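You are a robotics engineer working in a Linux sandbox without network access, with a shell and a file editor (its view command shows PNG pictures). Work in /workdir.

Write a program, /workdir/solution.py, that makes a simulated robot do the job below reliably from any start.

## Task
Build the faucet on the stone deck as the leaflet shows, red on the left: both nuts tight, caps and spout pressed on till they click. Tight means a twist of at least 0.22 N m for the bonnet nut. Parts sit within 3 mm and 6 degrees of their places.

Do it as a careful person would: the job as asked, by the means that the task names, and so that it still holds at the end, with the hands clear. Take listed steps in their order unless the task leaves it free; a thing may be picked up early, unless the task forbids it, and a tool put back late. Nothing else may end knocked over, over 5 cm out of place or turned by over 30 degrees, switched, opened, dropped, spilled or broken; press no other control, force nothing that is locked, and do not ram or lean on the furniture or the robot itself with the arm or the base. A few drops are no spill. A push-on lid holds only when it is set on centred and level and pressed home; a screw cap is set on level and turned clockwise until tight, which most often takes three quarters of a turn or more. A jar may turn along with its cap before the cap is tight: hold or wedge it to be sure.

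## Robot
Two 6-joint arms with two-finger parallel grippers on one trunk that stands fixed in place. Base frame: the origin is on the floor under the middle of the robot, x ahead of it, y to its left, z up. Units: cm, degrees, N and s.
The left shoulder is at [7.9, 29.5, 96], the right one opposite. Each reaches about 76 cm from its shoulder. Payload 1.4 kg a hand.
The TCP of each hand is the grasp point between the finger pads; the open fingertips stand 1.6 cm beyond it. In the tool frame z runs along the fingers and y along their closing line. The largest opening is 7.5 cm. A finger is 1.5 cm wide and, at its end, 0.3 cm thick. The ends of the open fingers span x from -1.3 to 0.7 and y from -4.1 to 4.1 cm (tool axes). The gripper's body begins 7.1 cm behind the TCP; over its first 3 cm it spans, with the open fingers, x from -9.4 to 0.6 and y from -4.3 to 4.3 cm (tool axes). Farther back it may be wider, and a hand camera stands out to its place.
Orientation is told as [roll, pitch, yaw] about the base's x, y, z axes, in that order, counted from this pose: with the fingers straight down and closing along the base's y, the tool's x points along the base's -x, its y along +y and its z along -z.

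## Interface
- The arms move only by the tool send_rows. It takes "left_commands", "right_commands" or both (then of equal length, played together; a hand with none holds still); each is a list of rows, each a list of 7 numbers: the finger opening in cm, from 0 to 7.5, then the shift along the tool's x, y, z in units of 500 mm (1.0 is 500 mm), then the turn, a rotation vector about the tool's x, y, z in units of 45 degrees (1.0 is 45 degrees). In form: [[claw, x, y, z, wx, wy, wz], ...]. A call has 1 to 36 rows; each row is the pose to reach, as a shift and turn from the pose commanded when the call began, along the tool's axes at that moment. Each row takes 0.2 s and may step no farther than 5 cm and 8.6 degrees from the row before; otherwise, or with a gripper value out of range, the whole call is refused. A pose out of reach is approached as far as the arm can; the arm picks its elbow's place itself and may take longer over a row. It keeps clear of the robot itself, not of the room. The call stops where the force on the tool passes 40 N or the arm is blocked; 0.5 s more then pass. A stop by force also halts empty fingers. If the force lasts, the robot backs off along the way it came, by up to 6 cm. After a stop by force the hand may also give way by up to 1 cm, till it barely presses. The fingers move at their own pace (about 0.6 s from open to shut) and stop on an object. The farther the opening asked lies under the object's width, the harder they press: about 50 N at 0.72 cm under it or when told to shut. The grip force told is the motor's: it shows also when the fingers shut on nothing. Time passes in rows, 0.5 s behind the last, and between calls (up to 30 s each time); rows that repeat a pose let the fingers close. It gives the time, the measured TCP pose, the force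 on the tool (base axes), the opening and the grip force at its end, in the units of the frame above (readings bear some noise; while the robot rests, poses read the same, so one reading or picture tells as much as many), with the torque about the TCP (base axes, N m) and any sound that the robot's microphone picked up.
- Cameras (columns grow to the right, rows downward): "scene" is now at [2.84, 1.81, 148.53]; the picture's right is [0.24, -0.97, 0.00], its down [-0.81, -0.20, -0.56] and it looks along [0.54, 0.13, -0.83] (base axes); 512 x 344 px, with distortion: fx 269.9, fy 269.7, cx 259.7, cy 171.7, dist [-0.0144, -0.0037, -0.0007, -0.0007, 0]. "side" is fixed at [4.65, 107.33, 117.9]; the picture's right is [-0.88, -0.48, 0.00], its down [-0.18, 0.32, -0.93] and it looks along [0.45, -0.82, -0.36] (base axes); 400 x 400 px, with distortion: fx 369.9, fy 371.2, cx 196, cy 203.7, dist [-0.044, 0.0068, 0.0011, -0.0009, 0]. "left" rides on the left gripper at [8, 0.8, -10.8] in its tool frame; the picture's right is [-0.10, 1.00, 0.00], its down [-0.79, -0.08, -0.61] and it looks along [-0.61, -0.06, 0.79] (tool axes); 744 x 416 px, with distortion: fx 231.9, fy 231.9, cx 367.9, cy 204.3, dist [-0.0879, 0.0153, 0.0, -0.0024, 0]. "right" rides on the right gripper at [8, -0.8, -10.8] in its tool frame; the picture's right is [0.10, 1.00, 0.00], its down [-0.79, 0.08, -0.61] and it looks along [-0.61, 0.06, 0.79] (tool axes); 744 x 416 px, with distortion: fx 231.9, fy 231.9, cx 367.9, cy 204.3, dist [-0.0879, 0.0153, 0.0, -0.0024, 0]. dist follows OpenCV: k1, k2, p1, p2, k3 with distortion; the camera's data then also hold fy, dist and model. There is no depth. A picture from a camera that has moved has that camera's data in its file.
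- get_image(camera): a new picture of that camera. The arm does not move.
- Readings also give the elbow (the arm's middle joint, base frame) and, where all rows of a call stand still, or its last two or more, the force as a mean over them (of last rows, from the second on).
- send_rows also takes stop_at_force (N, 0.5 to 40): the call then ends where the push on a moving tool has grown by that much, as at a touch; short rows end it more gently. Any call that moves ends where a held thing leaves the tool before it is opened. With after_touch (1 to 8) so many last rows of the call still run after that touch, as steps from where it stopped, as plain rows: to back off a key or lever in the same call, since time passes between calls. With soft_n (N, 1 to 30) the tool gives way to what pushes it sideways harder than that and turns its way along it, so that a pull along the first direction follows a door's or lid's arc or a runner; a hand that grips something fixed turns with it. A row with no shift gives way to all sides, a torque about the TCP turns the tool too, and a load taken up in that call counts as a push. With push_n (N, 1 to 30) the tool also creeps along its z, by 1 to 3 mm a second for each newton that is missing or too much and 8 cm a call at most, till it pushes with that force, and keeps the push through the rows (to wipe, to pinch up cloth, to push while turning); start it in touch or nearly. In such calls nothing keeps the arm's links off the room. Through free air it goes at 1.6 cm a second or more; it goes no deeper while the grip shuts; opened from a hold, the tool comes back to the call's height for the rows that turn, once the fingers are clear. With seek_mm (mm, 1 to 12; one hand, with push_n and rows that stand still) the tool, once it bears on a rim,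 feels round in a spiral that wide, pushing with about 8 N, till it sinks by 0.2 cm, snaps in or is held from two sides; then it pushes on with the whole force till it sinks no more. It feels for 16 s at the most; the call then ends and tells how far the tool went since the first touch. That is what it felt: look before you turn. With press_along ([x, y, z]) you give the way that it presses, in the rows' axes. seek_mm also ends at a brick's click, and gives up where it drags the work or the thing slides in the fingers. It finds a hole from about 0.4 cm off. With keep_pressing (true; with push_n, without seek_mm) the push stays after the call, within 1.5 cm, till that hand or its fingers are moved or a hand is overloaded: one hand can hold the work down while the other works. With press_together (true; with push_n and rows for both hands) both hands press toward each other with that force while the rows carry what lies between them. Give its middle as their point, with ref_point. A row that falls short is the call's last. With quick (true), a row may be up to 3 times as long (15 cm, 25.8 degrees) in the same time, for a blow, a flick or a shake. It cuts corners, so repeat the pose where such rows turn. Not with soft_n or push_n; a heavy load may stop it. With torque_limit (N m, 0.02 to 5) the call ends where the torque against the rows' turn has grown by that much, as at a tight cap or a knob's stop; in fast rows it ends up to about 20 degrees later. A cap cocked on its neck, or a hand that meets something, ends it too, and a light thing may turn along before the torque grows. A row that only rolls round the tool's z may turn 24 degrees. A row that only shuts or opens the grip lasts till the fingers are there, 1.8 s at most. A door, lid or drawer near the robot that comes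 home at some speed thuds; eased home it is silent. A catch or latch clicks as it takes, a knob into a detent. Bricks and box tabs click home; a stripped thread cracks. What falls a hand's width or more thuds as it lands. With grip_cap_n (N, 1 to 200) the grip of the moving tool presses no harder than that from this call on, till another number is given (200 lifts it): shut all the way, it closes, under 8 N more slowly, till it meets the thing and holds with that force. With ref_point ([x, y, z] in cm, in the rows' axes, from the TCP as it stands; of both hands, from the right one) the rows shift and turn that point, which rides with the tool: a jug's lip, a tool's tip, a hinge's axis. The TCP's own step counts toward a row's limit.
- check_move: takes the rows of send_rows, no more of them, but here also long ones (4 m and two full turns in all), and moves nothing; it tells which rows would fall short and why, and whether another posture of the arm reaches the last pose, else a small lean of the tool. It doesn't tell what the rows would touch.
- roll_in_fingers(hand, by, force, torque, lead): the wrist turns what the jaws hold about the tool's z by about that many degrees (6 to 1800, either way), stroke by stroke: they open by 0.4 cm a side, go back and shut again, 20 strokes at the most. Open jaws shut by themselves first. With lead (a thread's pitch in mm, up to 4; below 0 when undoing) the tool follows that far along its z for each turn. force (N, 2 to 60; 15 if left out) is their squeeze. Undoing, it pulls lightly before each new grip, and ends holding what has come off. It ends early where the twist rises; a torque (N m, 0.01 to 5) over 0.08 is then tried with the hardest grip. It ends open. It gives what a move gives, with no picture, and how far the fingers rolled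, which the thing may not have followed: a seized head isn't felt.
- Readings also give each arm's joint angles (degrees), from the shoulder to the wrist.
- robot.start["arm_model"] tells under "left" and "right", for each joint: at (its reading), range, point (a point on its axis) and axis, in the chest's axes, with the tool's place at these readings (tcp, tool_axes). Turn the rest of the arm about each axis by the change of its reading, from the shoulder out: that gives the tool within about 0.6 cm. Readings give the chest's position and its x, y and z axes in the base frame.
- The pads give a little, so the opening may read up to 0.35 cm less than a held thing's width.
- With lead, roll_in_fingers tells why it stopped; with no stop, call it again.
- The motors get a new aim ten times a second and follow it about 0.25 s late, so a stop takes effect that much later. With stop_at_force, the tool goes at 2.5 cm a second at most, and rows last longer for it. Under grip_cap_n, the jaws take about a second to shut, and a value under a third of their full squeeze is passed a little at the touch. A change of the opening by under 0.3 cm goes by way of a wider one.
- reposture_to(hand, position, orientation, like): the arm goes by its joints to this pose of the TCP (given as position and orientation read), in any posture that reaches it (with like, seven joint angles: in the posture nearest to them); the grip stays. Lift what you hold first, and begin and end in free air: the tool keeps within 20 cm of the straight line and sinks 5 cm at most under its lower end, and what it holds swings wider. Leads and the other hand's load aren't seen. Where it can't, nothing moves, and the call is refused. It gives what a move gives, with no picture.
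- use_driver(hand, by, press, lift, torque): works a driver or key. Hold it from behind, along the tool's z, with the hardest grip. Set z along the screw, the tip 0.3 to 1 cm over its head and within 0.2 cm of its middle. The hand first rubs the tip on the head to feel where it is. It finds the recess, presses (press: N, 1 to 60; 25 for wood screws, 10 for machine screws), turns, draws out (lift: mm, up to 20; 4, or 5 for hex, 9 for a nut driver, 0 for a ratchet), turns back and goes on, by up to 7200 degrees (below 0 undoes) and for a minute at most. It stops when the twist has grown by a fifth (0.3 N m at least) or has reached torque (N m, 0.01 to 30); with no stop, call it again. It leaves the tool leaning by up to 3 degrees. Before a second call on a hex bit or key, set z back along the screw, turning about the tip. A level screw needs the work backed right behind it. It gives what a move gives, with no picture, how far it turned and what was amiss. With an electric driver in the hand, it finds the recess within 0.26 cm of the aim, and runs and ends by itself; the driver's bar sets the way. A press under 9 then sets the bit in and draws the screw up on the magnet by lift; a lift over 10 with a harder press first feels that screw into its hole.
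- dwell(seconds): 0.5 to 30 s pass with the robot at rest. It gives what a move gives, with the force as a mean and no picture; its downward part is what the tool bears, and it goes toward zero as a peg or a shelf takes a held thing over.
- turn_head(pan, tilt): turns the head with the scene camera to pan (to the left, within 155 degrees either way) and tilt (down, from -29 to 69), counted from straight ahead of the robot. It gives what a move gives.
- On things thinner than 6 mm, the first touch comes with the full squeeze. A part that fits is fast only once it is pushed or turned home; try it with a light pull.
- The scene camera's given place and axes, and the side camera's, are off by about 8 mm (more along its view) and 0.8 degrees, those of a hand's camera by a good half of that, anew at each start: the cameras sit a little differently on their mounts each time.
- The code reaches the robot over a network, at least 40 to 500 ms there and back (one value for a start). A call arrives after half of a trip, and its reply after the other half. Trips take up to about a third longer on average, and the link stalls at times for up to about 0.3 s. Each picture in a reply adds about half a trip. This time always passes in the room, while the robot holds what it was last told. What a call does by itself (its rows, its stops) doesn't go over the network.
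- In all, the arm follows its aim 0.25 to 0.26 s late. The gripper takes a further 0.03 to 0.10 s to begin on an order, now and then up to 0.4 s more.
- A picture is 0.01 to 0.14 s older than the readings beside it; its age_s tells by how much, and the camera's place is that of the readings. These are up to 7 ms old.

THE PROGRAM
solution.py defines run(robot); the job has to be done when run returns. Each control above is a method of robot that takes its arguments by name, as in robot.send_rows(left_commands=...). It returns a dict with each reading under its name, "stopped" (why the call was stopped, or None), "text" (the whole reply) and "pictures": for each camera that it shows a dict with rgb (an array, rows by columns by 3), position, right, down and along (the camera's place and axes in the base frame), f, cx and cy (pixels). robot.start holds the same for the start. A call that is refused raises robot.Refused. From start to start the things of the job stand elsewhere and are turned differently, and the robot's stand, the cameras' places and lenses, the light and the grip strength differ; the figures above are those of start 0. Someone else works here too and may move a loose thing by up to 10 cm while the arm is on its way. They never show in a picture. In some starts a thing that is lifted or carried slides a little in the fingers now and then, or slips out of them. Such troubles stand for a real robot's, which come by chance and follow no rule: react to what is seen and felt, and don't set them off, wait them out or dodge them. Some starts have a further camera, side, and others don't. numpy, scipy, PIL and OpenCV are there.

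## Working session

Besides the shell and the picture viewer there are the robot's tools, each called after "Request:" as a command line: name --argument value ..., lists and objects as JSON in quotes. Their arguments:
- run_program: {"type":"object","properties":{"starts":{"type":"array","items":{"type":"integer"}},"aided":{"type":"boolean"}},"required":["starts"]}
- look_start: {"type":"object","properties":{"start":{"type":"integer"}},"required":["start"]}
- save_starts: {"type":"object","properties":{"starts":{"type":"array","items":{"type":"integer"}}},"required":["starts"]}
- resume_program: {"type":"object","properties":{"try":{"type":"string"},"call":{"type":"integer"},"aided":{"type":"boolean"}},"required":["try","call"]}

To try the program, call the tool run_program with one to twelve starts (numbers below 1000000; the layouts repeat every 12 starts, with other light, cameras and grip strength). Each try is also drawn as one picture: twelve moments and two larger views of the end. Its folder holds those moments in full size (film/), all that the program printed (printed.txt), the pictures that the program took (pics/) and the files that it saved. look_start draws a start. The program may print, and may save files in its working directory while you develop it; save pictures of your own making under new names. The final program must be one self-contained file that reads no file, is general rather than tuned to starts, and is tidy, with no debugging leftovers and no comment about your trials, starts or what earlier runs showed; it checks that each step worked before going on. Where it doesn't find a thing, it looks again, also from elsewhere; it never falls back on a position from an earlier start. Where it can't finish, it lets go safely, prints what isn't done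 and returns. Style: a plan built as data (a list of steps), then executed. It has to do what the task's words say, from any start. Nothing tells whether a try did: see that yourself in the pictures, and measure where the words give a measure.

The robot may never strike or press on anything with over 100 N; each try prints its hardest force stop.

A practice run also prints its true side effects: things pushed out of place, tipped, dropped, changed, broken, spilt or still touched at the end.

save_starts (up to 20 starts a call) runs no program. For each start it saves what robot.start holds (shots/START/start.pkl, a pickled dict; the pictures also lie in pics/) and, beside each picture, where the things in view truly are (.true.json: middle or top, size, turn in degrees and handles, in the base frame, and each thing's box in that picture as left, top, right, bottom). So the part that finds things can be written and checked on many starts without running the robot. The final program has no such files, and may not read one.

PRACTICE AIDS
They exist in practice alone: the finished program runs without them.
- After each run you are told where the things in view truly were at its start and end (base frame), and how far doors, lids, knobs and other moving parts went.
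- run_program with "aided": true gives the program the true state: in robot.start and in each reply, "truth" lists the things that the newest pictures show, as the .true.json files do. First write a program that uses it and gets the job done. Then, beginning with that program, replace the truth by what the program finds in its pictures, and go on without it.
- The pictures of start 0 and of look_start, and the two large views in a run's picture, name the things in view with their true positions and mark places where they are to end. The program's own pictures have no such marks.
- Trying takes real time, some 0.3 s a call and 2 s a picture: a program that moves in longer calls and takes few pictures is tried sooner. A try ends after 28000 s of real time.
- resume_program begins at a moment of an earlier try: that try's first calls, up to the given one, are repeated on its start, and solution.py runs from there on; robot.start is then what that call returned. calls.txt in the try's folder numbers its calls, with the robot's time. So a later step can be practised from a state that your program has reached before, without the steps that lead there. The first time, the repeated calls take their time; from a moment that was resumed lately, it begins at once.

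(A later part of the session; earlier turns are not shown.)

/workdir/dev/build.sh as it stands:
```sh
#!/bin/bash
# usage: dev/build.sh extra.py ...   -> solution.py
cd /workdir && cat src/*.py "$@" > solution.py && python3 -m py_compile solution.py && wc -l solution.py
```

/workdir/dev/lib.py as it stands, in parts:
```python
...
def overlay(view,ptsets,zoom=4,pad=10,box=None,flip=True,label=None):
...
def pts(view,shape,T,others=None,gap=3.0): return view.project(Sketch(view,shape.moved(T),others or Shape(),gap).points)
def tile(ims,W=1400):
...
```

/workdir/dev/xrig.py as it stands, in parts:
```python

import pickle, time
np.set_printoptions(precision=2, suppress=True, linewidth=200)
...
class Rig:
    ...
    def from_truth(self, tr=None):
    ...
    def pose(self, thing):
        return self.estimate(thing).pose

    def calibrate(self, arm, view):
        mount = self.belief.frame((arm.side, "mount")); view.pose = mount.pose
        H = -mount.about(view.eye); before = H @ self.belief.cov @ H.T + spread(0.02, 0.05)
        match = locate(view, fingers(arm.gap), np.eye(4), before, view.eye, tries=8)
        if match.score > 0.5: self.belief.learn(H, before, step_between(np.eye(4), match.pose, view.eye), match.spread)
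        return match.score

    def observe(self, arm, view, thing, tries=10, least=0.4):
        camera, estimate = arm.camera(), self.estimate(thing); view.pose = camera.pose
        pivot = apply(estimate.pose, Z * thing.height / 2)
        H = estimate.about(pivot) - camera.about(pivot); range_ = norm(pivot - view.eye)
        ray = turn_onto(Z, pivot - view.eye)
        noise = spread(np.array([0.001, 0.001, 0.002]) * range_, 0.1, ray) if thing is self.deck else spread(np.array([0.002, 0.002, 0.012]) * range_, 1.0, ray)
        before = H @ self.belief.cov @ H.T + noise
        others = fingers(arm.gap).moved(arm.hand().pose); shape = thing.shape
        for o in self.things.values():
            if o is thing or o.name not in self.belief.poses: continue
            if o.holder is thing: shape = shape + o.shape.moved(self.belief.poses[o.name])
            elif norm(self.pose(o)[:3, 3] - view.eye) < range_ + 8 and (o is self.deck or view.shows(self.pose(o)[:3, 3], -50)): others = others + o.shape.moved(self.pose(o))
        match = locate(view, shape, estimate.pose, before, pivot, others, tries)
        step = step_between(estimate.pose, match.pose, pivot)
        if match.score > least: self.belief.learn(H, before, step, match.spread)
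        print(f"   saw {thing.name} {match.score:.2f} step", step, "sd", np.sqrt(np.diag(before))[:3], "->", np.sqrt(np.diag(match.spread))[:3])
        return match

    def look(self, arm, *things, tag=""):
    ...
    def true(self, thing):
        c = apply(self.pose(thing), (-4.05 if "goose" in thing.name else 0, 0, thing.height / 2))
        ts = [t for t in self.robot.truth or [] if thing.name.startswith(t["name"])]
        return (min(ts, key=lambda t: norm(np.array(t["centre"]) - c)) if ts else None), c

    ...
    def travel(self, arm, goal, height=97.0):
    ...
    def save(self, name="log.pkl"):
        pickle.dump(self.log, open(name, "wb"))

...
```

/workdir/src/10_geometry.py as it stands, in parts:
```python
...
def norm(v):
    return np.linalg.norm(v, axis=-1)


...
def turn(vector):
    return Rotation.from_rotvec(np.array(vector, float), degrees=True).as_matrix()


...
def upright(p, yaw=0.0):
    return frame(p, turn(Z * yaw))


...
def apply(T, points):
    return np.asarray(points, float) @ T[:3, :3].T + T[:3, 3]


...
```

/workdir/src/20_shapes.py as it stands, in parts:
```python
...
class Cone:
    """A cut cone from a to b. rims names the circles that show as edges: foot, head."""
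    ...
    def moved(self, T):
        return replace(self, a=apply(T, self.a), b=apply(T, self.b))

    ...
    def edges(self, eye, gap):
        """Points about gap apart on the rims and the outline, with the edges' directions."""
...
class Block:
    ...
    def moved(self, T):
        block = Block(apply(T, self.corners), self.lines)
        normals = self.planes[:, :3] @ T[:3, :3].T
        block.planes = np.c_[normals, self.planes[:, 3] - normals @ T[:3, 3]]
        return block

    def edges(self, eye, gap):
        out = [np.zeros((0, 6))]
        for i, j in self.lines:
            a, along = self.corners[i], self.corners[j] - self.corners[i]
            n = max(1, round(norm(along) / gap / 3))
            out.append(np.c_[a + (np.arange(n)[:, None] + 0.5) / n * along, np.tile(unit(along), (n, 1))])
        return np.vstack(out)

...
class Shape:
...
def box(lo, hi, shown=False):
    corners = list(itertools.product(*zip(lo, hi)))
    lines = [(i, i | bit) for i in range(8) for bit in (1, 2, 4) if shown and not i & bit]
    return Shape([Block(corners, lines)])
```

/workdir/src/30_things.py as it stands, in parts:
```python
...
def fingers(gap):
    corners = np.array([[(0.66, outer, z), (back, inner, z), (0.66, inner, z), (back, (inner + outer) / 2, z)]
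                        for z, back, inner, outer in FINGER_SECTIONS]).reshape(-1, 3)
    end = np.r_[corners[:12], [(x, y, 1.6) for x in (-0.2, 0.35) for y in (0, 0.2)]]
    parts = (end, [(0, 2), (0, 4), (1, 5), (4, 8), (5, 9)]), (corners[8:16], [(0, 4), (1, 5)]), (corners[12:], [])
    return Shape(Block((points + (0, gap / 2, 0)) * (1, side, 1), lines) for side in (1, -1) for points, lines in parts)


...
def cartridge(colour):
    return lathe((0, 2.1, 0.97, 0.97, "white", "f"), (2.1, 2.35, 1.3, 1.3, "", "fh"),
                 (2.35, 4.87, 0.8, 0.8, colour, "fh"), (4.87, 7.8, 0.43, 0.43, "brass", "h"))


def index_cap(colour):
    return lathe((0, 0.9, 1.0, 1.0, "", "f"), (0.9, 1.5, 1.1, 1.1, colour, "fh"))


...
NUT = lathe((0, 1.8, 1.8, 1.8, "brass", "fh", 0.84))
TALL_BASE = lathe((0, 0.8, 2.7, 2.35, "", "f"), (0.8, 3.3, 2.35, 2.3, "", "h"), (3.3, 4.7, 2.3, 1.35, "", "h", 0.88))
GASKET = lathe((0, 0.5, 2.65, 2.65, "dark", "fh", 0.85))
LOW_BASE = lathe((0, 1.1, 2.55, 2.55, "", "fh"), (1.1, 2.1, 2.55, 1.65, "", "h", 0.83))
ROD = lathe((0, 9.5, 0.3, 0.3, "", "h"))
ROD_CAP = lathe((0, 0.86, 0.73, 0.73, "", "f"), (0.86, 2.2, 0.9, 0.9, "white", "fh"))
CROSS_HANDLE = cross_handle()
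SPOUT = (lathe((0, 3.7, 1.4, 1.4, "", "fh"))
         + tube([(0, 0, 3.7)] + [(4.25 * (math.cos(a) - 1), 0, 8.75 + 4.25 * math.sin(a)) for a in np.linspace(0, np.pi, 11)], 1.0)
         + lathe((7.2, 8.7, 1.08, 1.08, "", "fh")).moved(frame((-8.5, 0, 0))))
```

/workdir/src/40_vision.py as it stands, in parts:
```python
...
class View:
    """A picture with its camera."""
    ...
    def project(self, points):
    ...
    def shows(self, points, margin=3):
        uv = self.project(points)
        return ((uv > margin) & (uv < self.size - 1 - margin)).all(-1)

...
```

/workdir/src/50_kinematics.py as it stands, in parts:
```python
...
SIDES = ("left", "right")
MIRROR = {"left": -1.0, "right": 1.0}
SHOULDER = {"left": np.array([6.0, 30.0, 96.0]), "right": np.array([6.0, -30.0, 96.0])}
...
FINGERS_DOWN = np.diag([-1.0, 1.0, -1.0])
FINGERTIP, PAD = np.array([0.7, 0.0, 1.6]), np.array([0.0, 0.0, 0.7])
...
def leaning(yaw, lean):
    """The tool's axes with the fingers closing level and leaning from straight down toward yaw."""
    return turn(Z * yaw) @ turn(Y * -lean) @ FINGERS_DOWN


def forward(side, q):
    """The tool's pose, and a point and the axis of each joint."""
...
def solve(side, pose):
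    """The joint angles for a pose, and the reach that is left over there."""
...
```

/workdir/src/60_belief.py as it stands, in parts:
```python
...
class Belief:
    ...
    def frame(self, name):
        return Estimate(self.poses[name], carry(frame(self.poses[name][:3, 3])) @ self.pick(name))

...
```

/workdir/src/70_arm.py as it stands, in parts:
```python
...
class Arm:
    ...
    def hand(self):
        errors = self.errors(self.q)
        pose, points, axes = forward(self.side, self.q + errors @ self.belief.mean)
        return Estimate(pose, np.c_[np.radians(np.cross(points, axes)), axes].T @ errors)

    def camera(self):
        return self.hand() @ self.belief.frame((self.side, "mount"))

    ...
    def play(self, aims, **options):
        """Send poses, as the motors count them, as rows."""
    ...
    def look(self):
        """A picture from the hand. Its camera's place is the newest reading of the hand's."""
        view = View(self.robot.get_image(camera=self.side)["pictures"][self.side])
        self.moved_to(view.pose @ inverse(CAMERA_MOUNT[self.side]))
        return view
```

View /workdir/start0/pics/000_scene.png

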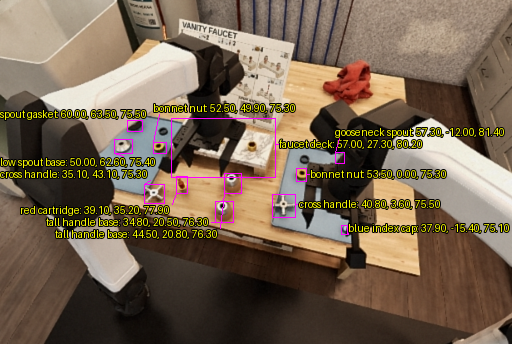

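```bash
cd /workdir && cat > dev/data.py <<'EOF'
from lib import *
import lib
HEIGHT={"red cartridge":7.8,"blue cartridge":7.8,"bonnet nut":1.8,"tall handle base":4.7,"cross handle":2.2,"red index cap":1.5,"blue index cap":1.5,"spout gasket":0.5,"low spout base":2.1,"lift rod":9.5,"white rod cap":2.2,"gooseneck spout":14.0,"faucet deck":12.4}
def logs(*runs):
    for r in runs:
        for i,e in enumerate(pickle.load(open(f'/workdir/runs/{r}/log.pkl','rb'))):
            e['id']=f'{r[:3]}_{r[9:]}#{i}'; yield e
def view_of(e):
    v=View(e['pic']); v.pose=e['cam']; return v
def true_pose(t):
    h=HEIGHT[t['name']]; z=t['foot_top_z'][0] if t['tilt']==0 else t['centre'][2]-h/2
    T=upright((*t['centre'][:2],z),t['yaw']+90)
    return T@frame((4.05,0,0)) if 'goose' in t['name'] else T
def sightings(name,runs,maxd=32):
    out=[]
    for e in logs(*runs):
        v=None
        for t in e['truth'] or []:
            if name in t['name'] and t['tilt']<2:
                v=v or view_of(e); c=np.array(t['centre']); d=norm(c-v.eye)
                if d<maxd and v.shows(c,15): out.append((d,e,v,t))
    return sorted(out,key=lambda s:s[0])
RUNS=['009_start10','012_start10','012_start6','012_start18']
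EOF
cat > dev/c1.py <<'EOF'
from data import *
import sys
SH={"cartridge":cartridge("red"),"nut":NUT,"tall":TALL_BASE,"cross":CROSS_HANDLE,"index":index_cap("red"),"gasket":GASKET,"low":LOW_BASE,"lift rod":ROD,"white":ROD_CAP,"goose":SPOUT}
ims=[]
for n in sys.argv[1:]:
    S=sightings(n,RUNS); print(n,len(S)); last=0; k=0
    for d,e,v,t in S:
        if d<last+2.0: continue
        last=d; k+=1
        if k>3: break
        P=pts(v,SH[n],true_pose(t),gap=4); w=np.ptp(P,axis=0).max()+20; z=int(np.clip(330/w,2,9))
        box_=np.r_[P.min(0)-10,P.max(0)+10]
        ims.append(overlay(v,[],z,box=box_,label=f"{e['id']} {d:.0f}cm"))
cv2.imwrite('/workdir/v/c1.png',tile(ims,1100))
EOF
cd dev && python3 c1.py gasket low tall
```

```text
gasket 23
low 11
tall 32
```

View /workdir/v/c1.png

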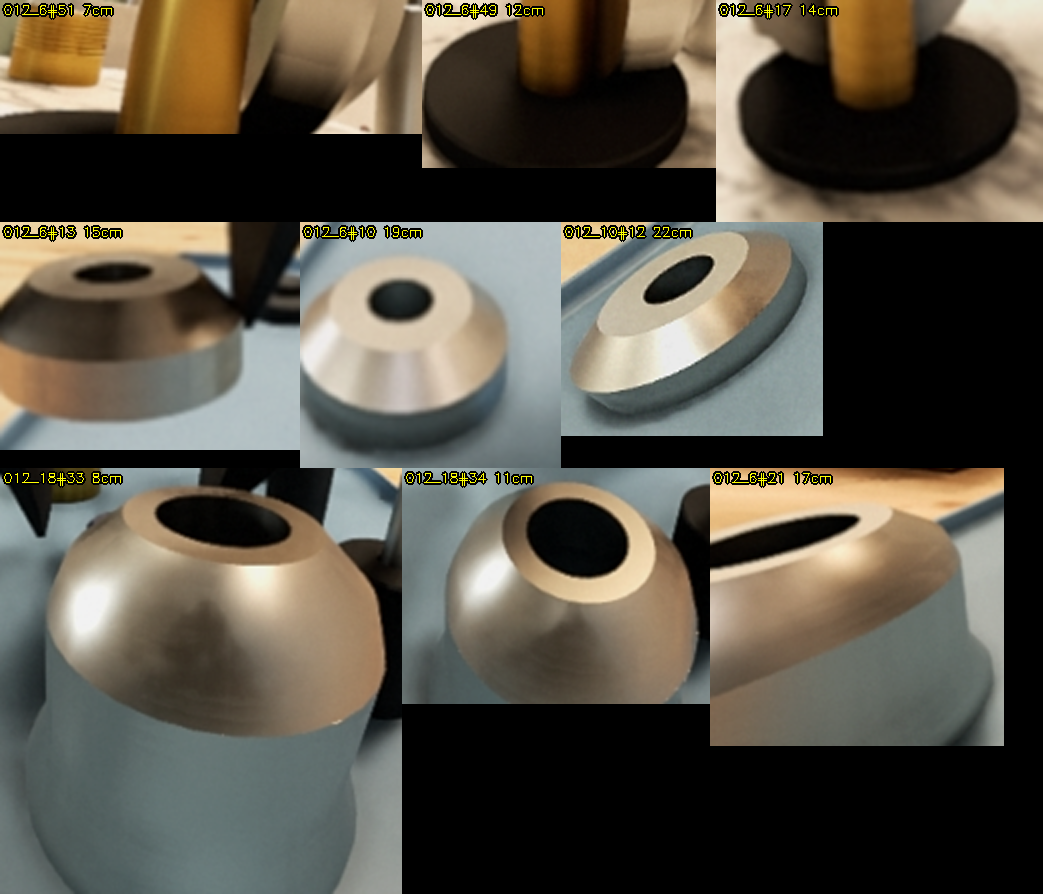

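```bash
cd /workdir && cat > dev/c2.py <<'EOF'
from data import *
ims=[]
for s in (1,2,3,5,8,11):
    st=pickle.load(open(f'/workdir/shots/{s}/start.pkl','rb')); im=st['pictures']['scene']['rgb'][:260,:,::-1].copy()
    cv2.putText(im,str(s),(3,20),0,0.7,(0,255,255),2); ims.append(im)
cv2.imwrite('/workdir/v/c2.png',tile(ims,1100))
EOF
cd dev && python3 c2.py; ls ../runs/012_start6 ../runs/012_start6/film | head -50; ls ../runs/00[2-7]*/pics | grep -c scene
```

```text
../runs/012_start6:
calls.txt
film
film.png
log.pkl
pics
printed.txt
solution.py
state_gooseneck_spout.pkl
state_lift_rod.pkl
state_low_spout_base.pkl
state_spout_gasket.pkl
state_white_rod_cap.pkl

../runs/012_start6/film:
00_0s.png
01_16s.png
02_27s.png
03_56s.png
04_68s.png
05_89s.png
06_103s.png
07_124s.png
08_141s.png
09_171s.png
10_190s.png
11_222s.png
14
```

View /workdir/v/c2.png

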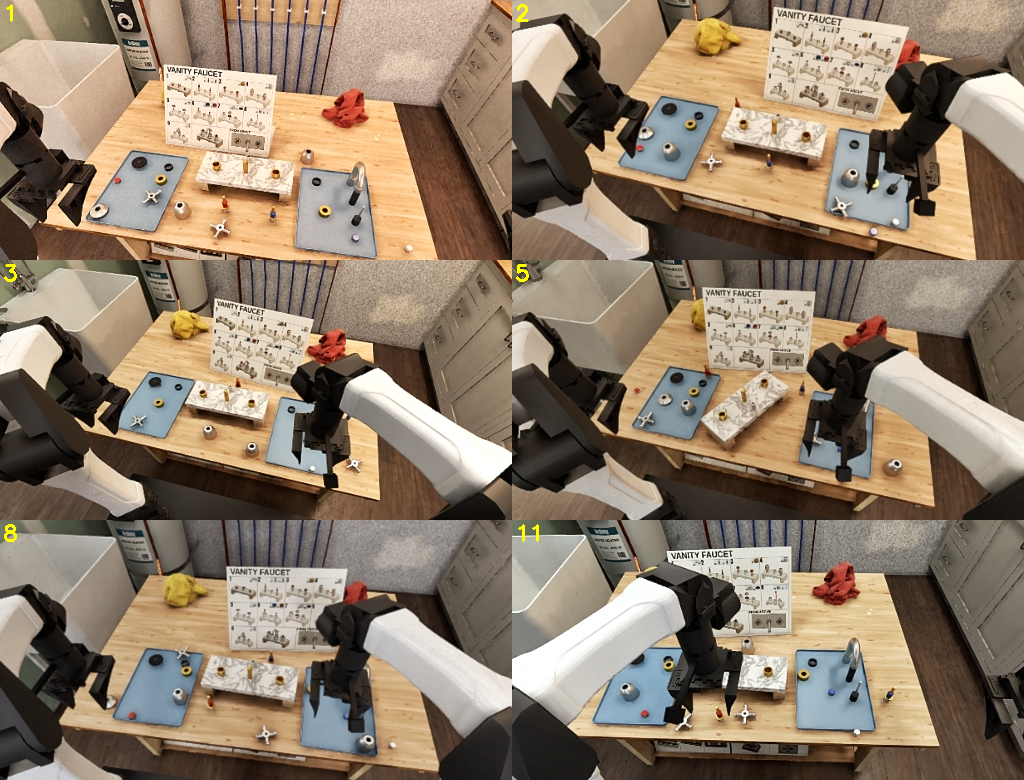

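```bash
cd /workdir/dev && cat >> data.py <<'EOF'
def all_truth(start):
    th = {}
    for f in glob.glob(f"/workdir/shots/{start}/pics/*.true.json"):
        for t in json.load(open(f))["things"]: th[t["name"], tuple(t["centre"])] = t
    return list(th.values())
EOF
cat > c3.py <<'EOF'
from data import *
ims=[]
for s in range(12):
    tr=all_truth(s); im=np.full((210,360,3),255,np.uint8); k=2.7
    P=lambda p:(int((80-p[1])*k),int((92-p[0])*k))
    for t in tr:
        T=true_pose(t); n=t['name']
        if 'deck' in n:
            cv2.polylines(im,[np.array([P(p) for p in apply(T,[(6.5,16,0),(6.5,-16,0),(-6.5,-16,0),(-6.5,16,0)])])],True,(0,0,0)); cv2.circle(im,P(apply(T,(3.8,0,0))),2,(0,0,0),-1); cv2.circle(im,P(apply(T,(-1,10.2,0))),3,(0,0,255),1); print(s,len(tr),t['centre'],t['yaw'],end=' | '); continue
        col=(0,0,255) if 'red' in n else (255,0,0) if 'blue' in n else (0,120,0)
        if 'goose' in n: cv2.line(im,P(T[:3,3]),P(apply(T,(-8.5,0,0))),col,2); print('spout hub',T[:3,3],t['yaw'],end=' | ')
        cv2.circle(im,P(T[:3,3]),max(1,int(min(t['size'][:2])/2*k)),col,1)
        l={'cart':'C','nut':'N','tall':'T','cross':'X','index':'i','gask':'G','low':'L','lift':'r','white':'w','goose':'S'}
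        cv2.putText(im,[v for q,v in l.items() if q in n][0],P(T[:3,3]+(0,-3,0)),0,0.35,col)
        if t['tilt']: print(n,'tilt',t['tilt'],end=' | ')
    print()
    for sd in SIDES: cv2.circle(im,P(SHOULDER[sd]),int(66*k),(200,200,200))
    cv2.putText(im,str(s),(3,14),0,0.5,(0,0,0)); cv2.rectangle(im,(0,0),(359,209),(0,0,0)); ims.append(im)
cv2.imwrite('/workdir/v/c3.png',tile(ims,1100))
EOF
python3 c3.py
```

```text
0 16 [57.0, 27.3, 80.2] -91.0 | cross handle tilt 9 | spout hub [ 61.35 -12.    74.3 ] -90.0 | 
1 16 [61.8, 14.6, 80.2] -91.0 | spout hub [ 66.35 -22.    74.3 ] -90.0 | 
2 16 [55.0, 16.0, 80.2] -90.0 | cross handle tilt 3 | spout hub [ 61.35 -22.    74.3 ] -90.0 | 
3 16 [55.0, 26.0, 80.2] -90.0 | spout hub [ 61.35 -12.    74.3 ] -90.0 | 
4 16 [56.3, 16.9, 80.2] -87.0 | spout hub [ 61.35 -22.    74.3 ] -90.0 | 
5 16 [50.6, 24.7, 80.2] 150.0 | cross handle tilt 2 | spout hub [ 61.65 -15.67  74.3 ] -91.0 | 
6 16 [53.8, 8.1, 80.2] -92.0 | cross handle tilt 3 | spout hub [ 56.85 -32.17  74.3 ] -91.0 | 
7 16 [55.9, 13.1, 80.2] -92.0 | spout hub [ 60.75 -24.86  74.3 ] -88.0 | 
8 16 [53.6, 10.4, 80.2] -94.0 | cross handle tilt 3 | spout hub [ 59.45 -26.84  74.3 ] -92.0 | 
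9 16 [66.1, 6.7, 80.2] -85.0 | cross handle tilt 8 | spout hub [ 73.85 -31.73  74.3 ] -89.0 | 
10 16 [52.5, 17.6, 80.2] -85.0 | cross handle tilt 9 | spout hub [ 56.35 -22.    74.3 ] -90.0 | 
11 16 [56.9, 15.3, 80.2] -93.0 | spout hub [ 66.35 -22.    74.3 ] -90.0 | 
```

View /workdir/v/c3.png

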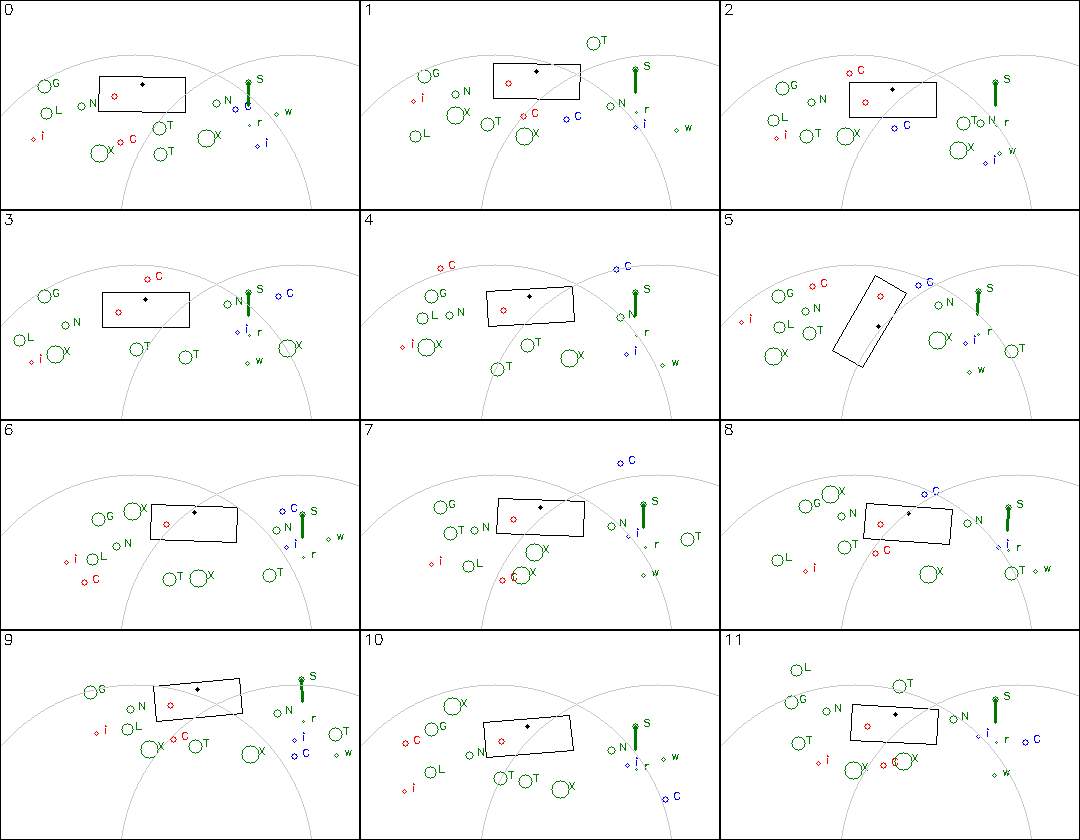

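```bash
cd /workdir/dev && cat > c4.py <<'EOF'
from data import *
def reach(lean,ztip,roll=0):
    R=leaning(0,lean)@turn(Z*roll); lo,hi=30,90
    for _ in range(30):
        m=(lo+hi)/2; tip=np.array([6+m,30,ztip]); T=frame(tip-R@FINGERTIP,R)
        if solve('left',T)[1]>0: lo=m
        else: hi=m
    cam=[apply(T,(x,y,z)) for x in (7.6,10.4) for y in (-0.6,2.2) for z in (-13.4,-10.6)]
    return lo,min(c[2] for c in cam),solve('left',T)[0]
for ztip in (74.3,76,78,82,88):
    print(ztip,[(l,'%.1f'%reach(l,ztip)[0],'%.1f'%reach(l,ztip)[1]) for l in (35,40,45,50,55,60,65,70,80)])
print([(l,'%.1f'%reach(l,76.3,90)[0]) for l in (40,45,50,55,60,65,70,80)])
for s in range(12):
    for t in all_truth(s):
        d=min(norm((np.array(t['centre'])-SHOULDER[k])[:2]) for k in SIDES)
        if d>63: print(s,t['name'],t['centre'],'%.1f'%d)
st=pickle.load(open('/workdir/shots/1/start.pkl','rb'))
print([(j['at'],j['range']) for j in st['arm_model']['left']['joints']] if 'joints' in st['arm_model']['left'] else st['arm_model']['left'])
print(st['text'][:1500])
EOF
python3 c4.py
```

```text
74.3 [(35, '64.1', '78.7'), (40, '66.2', '77.4'), (45, '68.1', '76.1'), (50, '70.0', '74.7'), (55, '71.6', '73.4'), (60, '73.1', '72.0'), (65, '74.3', '70.7'), (70, '75.3', '69.4'), (80, '76.5', '66.9')]
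76 [(35, '64.0', '80.4'), (40, '66.1', '79.1'), (45, '68.1', '77.8'), (50, '70.0', '76.4'), (55, '71.7', '75.1'), (60, '73.2', '73.7'), (65, '74.5', '72.4'), (70, '75.6', '71.1'), (80, '76.9', '68.6')]
78 [(35, '63.8', '82.4'), (40, '66.0', '81.1'), (45, '68.0', '79.8'), (50, '69.9', '78.4'), (55, '71.7', '77.1'), (60, '73.3', '75.7'), (65, '74.6', '74.4'), (70, '75.8', '73.1'), (80, '77.3', '70.6')]
82 [(35, '63.2', '86.4'), (40, '65.4', '85.1'), (45, '67.6', '83.8'), (50, '69.6', '82.4'), (55, '71.5', '81.1'), (60, '73.2', '79.7'), (65, '74.7', '78.4'), (70, '76.0', '77.1'), (80, '77.8', '74.6')]
88 [(35, '61.6', '92.4'), (40, '64.0', '91.1'), (45, '66.3', '89.8'), (50, '68.5', '88.4'), (55, '70.5', '87.1'), (60, '72.4', '85.7'), (65, '74.2', '84.4'), (70, '75.7', '83.1'), (80, '78.0', '80.6')]
[(40, '69.9'), (45, '71.5'), (50, '72.9'), (55, '74.2'), (60, '75.1'), (65, '75.9'), (70, '76.3'), (80, '76.3')]
0 spout gasket [60.0, 63.5, 75.5] 63.5
1 tall handle base [76.0, -6.3, 76.3] 73.9
1 spout gasket [63.6, 56.0, 75.5] 63.2
3 spout gasket [60.0, 63.5, 75.5] 63.5
4 red cartridge [70.3, 50.3, 77.9] 67.4
4 blue cartridge [70.1, -15.1, 77.9] 65.8
7 blue cartridge [75.9, -16.3, 77.9] 71.2
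8 blue cartridge [64.5, 4.4, 77.9] 63.9
9 faucet deck [66.1, 6.7, 80.2] 64.5
9 spout gasket [69.0, 46.4, 75.5] 65.1
9 gooseneck spout [69.8, -31.8, 81.4] 63.8
11 tall handle base [71.2, 13.6, 76.3] 67.2
11 spout gasket [65.0, 53.5, 75.5] 63.5
11 low spout base [77.1, 51.8, 75.1] 74.4
{'at': [-35.88, 3.97, 0.0, 92.02, 84.03, 90.44, -35.25], 'range': [[-148.0, 173.0], [-88.0, 118.0], [0.0, 0.0], [2.0, 175.0], [-88.0, 88.0], [2.0, 178.0], [-118.0, 118.0]], 'point': [[6.0, 30.0, -4.09], [7.62, 31.17, 0.0], [7.62, 31.17, 0.0], [9.1, 32.24, 26.34], [29.35, 46.89, 29.74], [32.55, 49.2, 22.34], [29.33, 46.91, 18.81]], 'axis': [[0.0, 0.0, -1.0], [-0.586, 0.8103, 0.0], [0.0, 0.0, 0.0], [-0.586, 0.8103, 0.0], [-0.586, 0.8103, 0.0], [0.8103, 0.586, -0.0005], [0.0049, -0.0059, 1.0]], 'slides': [False, False, False, False, False, False, False], 'tcp': [24.87, 46.94, 5.74], 'tool_axes': [[-0.9999, -0.011, 0.0048], [-0.011, 0.9999, 0.006], [-0.0049, 0.0059, -1.0]]}
time: 0.0
left_position: [24.89, 46.93, 101.73]
left_orientation: [0.3, 0.3, 0.6]
left_ft_force: [0.7, 0.2, -0.6]
left_ft_torque: [0.01, 0.01, 0.02]
left_finger_gap: 7.51
left_gripper_force: 0.0
left_joint angles: [-35.9, 4.0, 0.0, 92.0, 84.0, 90.4, -35.2]
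left_elbow: [9.1, 32.21, 122.31]
right_position: [26.68, -44.79, 102.39]
right_orientation: [-0.4, 0.4, -0.6]
right_ft_force: [1.1, 0.0, 0.3]
right_ft_torque: [0.01, 0.01, 0.04]
right_finger_gap: 7.51
right_gripper_force: 0.0
right_joint angles: [-30.3, 5.1, 0.0, 89.3, 85.7, 90.5, -29.7]
right_elbow: [9.7, -32.2, 122.3]
chest position: [-0.02, -0.0, 95.99]
chest axes: [[1.0, -0.0004, 0.0], [0.0004, 1.0, 0.0], [0.0, 0.0, 1.0]]
head pan, tilt: [8.8, 49.9]
```

```bash
cd /workdir/dev && cat > c5.py <<'EOF'
from data import *
def hand_model(side):
    m=MIRROR[side]
    return (box((-9.4,-4.3,-10.1),(0.6,4.3,-7.1),True)+box((7.6,-0.8*m-1.4,-13.4),(10.4,-0.8*m+1.4,-10.6),True)+Shape([Cone(np.array([-4.4,0,-10.1]),np.array([-4.4,0,-20.]),3.5,3.5)]))
ims=[]
for s,cam,side in ((2,'scene','right'),(0,'side','left'),(1,'side','left'),(11,'scene','left'),(3,'side','left'),(8,'scene','left')):
    st=pickle.load(open(f'/workdir/shots/{s}/start.pkl','rb'))
    if cam not in st['pictures']: continue
    v=View(st['pictures'][cam]); v.rgb=255*(np.clip(v.rgb,0,255)/255)**0.5
    T=frame(st[side+'_position'],Rotation.from_euler('xyz',st[side+'_orientation'],degrees=True).as_matrix()@FINGERS_DOWN)
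    S=(hand_model(side)+fingers(7.5)).moved(T); P=v.project(np.vstack([p.edges(v.eye,0.25)[:,:3] for p in S.pieces]))
    P=P[((P>0)&(P<v.size)).all(1)]
    if len(P)<20: continue
    ims.append(overlay(v,[P[::2]],3,pad=12,flip=False,label=f'{s} {cam}'))
cv2.imwrite('/workdir/v/c5.png',tile(ims,1200))
EOF
python3 c5.py
```

```text
(no output)
```

View /workdir/v/c5.png

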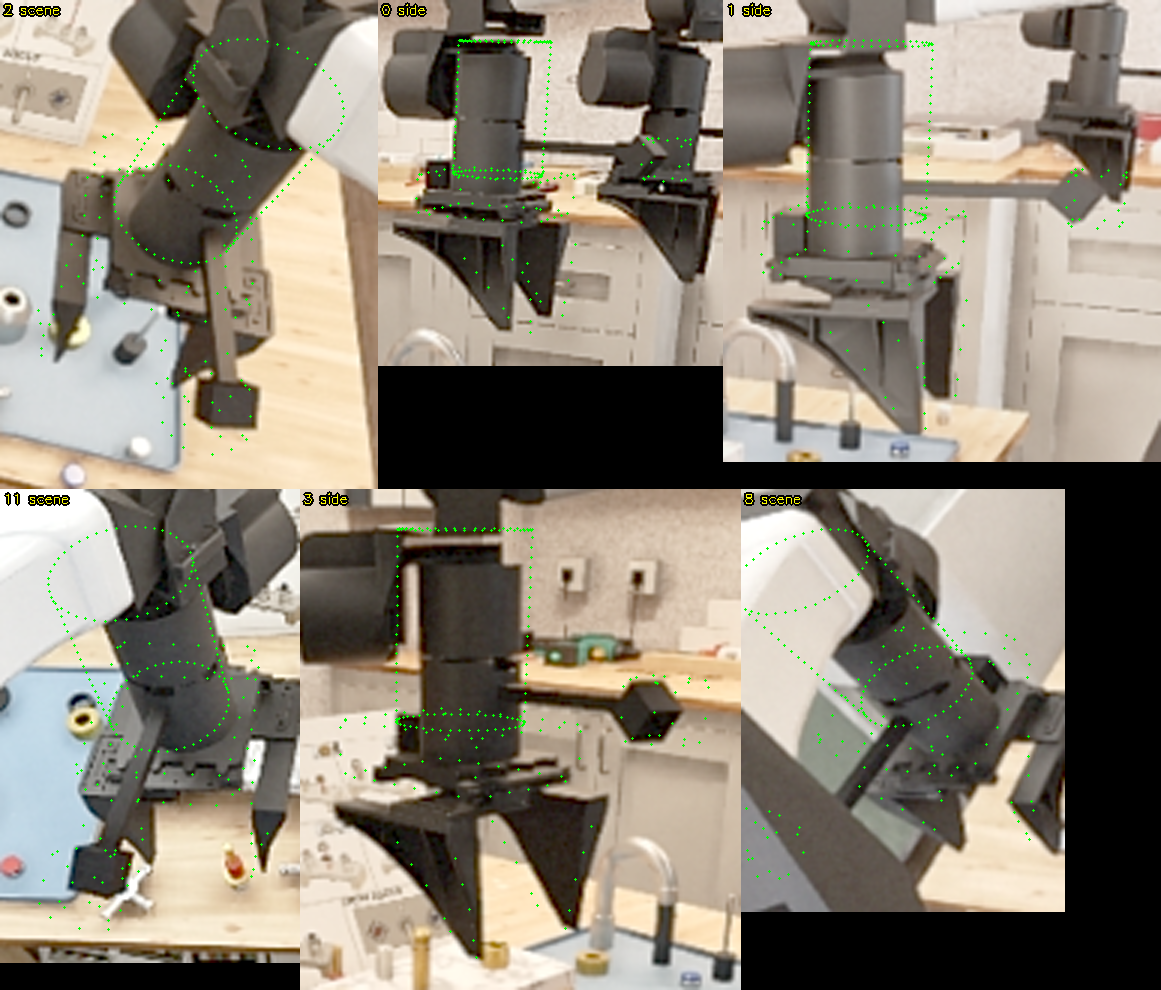

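```bash
cd /workdir && sed -n '72,84p;100,110p' runs/012_start6/calls.txt | cut -c1-330; cd dev && python3 - <<'EOF'
from data import *
for e in logs('012_start6'):
    if 66<=e['call']<=112: print(e['id'],e['call'],e['tag'],e['side'],e['q'],e['hand'][:3,3],'%.1f'%solve(e['side'],e['hand'])[1])
EOF
```

```text
72 114.8 s get_image
73 116.2 s send_rows
74 117.7 s send_rows
75 117.8 s get_image
76 122.1 s send_rows
77 122.2 s get_image
78 124.2 s send_rows
79 124.4 s get_image
80 125.8 s send_rows
81 127.0 s send_rows
82 128.0 s send_rows
83 128.2 s get_image
84 132.3 s send_rows
100 154.4 s send_rows
101 154.6 s get_image
102 156.7 s send_rows
103 156.8 s get_image
104 158.2 s send_rows
105 159.3 s send_rows
106 160.4 s send_rows
107 160.6 s get_image
108 163.3 s send_rows
109 163.5 s get_image
110 170.7 s send_rows
012_6#19 66 hover right [ -4.5  -10.47 140.21   3.56  88.63  -0.03] [ 40.3  -32.38  91.07] 28.4
012_6#20 68 near right [ -5.03   0.88 150.36 -17.67  88.52  -0.09] [ 39.71 -32.64  83.9 ] 32.5
012_6#21 72 at right [ -5.02   4.88 151.31 -22.8   88.5   -0.11] [ 39.93 -32.65  82.45] 32.9
012_6#22 75 held right [ -5.03  -3.93 147.59 -10.94  88.35  -0.12] [ 40.22 -32.64  86.7 ] 31.4
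012_6#23 77 over right [35.94 59.5  29.96 44.99 88.54  0.49] [56.86  7.62 95.13] 0.5
012_6#24 79 over2 right [35.86 54.72 44.49 33.97 88.54  0.55] [56.76  7.55 93.17] 1.9
012_6#25 83 mouth right [35.73 54.79 44.79 31.64 88.51  0.55] [57.5   7.79 93.67] 1.9
012_6#26 85 in right [35.81 54.38 49.19 29.09 88.54  0.67] [57.02  7.53 91.75] 2.5
012_6#27 88 done right [35.75 59.94 26.12 45.61 88.44  0.57] [57.49  7.88 97.31] 0.3
012_6#28 90 hover right [-16.56  18.16 129.52 -12.89  89.29  -0.11] [ 46.58 -41.87  83.76] 24.4
012_6#29 92 near right [-17.16  29.03 131.86 -26.01  89.08  -0.4 ] [ 46.53 -42.31  78.1 ] 25.3
012_6#30 96 at right [-16.18  33.91 129.89 -29.08  89.18  -0.22] [ 47.59 -41.86  76.29] 24.5
012_6#31 99 held right [-16.53  25.14 129.58 -19.68  89.29  -0.44] [ 47.13 -42.05  80.42] 24.4
012_6#32 101 over right [35.81 62.32 22.02 50.97 88.74  0.32] [56.75  7.28 96.21] 0.2
012_6#33 103 over2 right [35.86 61.28 31.11 44.94 88.75  0.34] [56.69  7.26 92.63] 0.7
012_6#34 107 mouth right [35.8  65.46 21.69 48.18 88.8   0.36] [57.56  7.89 93.74] 0.2
012_6#35 109 in right [35.83 61.7  32.85 40.78 88.78  0.38] [57.48  7.87 92.14] 0.8
012_6#36 111 in right [36.35 56.9  45.64 29.75 89.32  0.59] [57.5   8.11 91.27] 2.1
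```

```bash
cd /workdir && cat > dev/x6.py <<'EOF'


def polar(side, bear, radius, z, lean, skew=0):
    return frame((*(SHOULDER[side] + radius * turn(Z * bear)[:, 0])[:2], z), leaning(bear + skew, lean))


def run(robot):
    import os
    rig = Rig(robot); L, R = rig.arms["left"], rig.arms["right"]
    n = int(os.getcwd().split("start")[-1]); rig.from_truth(all_truth(n % 12))
    park = lambda arm: rig.travel(arm, polar(arm.side, -50 * MIRROR[arm.side], 26, 102, 0))
    steps = []
    try:
        park(L); park(R)
        r = robot.get_image(camera="scene"); rig.log.append(dict(tag="scene", pic=r["pictures"]["scene"], truth=r["truth"]))
        for arm, views in ((L, ((10, 30, 100, 0), (-30, 34, 100, 0), (-18, 52, 98, 18), (0, 56, 98, 25), (22, 52, 98, 18))),
                           (R, ((-10, 30, 100, 0), (30, 34, 100, 0), (40, 52, 98, 18), (20, 56, 98, 25), (0, 52, 98, 18)))):
            for v in views:
                rig.travel(arm, polar(arm.side, *v), 90); view = arm.look(); rig.calibrate(arm, view)
                if view.shows(rig.pose(rig.deck)[:3, 3], 20): rig.observe(arm, view, rig.deck, 40, 0.55)
                rig.log.append(dict(tag="survey", side=arm.side, pic=rig.robot.pic, truth=rig.robot.truth, cam=arm.camera().pose, hand=arm.hand().pose, gap=arm.gap, q=arm.q, view=v))
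            if n < 4 and (arm is L) == (n % 2 == 0):
                for v in ((0, 45, 93, 30), (5, 63, 93, 45)):
                    rig.travel(arm, polar(arm.side, *v), 90); q = solve(arm.side, arm.aim)[0]
                    for d in [0.2] * 11 + [-0.2] * 14 + [0.5] * 6 + [-0.5] * 6:
                        q = q + d * np.array([1, 1, -1, 1.3, 1, 1]); r = arm.play([forward(arm.side, q)[0]])
                        steps.append((q, arm.q, np.delete(r[arm.side + "_joint angles"], 2), r["time"]))
                pickle.dump(steps, open("steps.pkl", "wb"))
            park(arm)
    finally:
        rig.save()
EOF
sed -i 's/^        print(f"   saw {thing.name}/        if not QUIET: print(f"   saw {thing.name}/' dev/xrig.py && sed -i 's/^import pickle, time/import pickle, time\nQUIET = True/' dev/xrig.py && dev/build.sh dev/xrig.py dev/x6.py
```

```text
1038 solution.py
```

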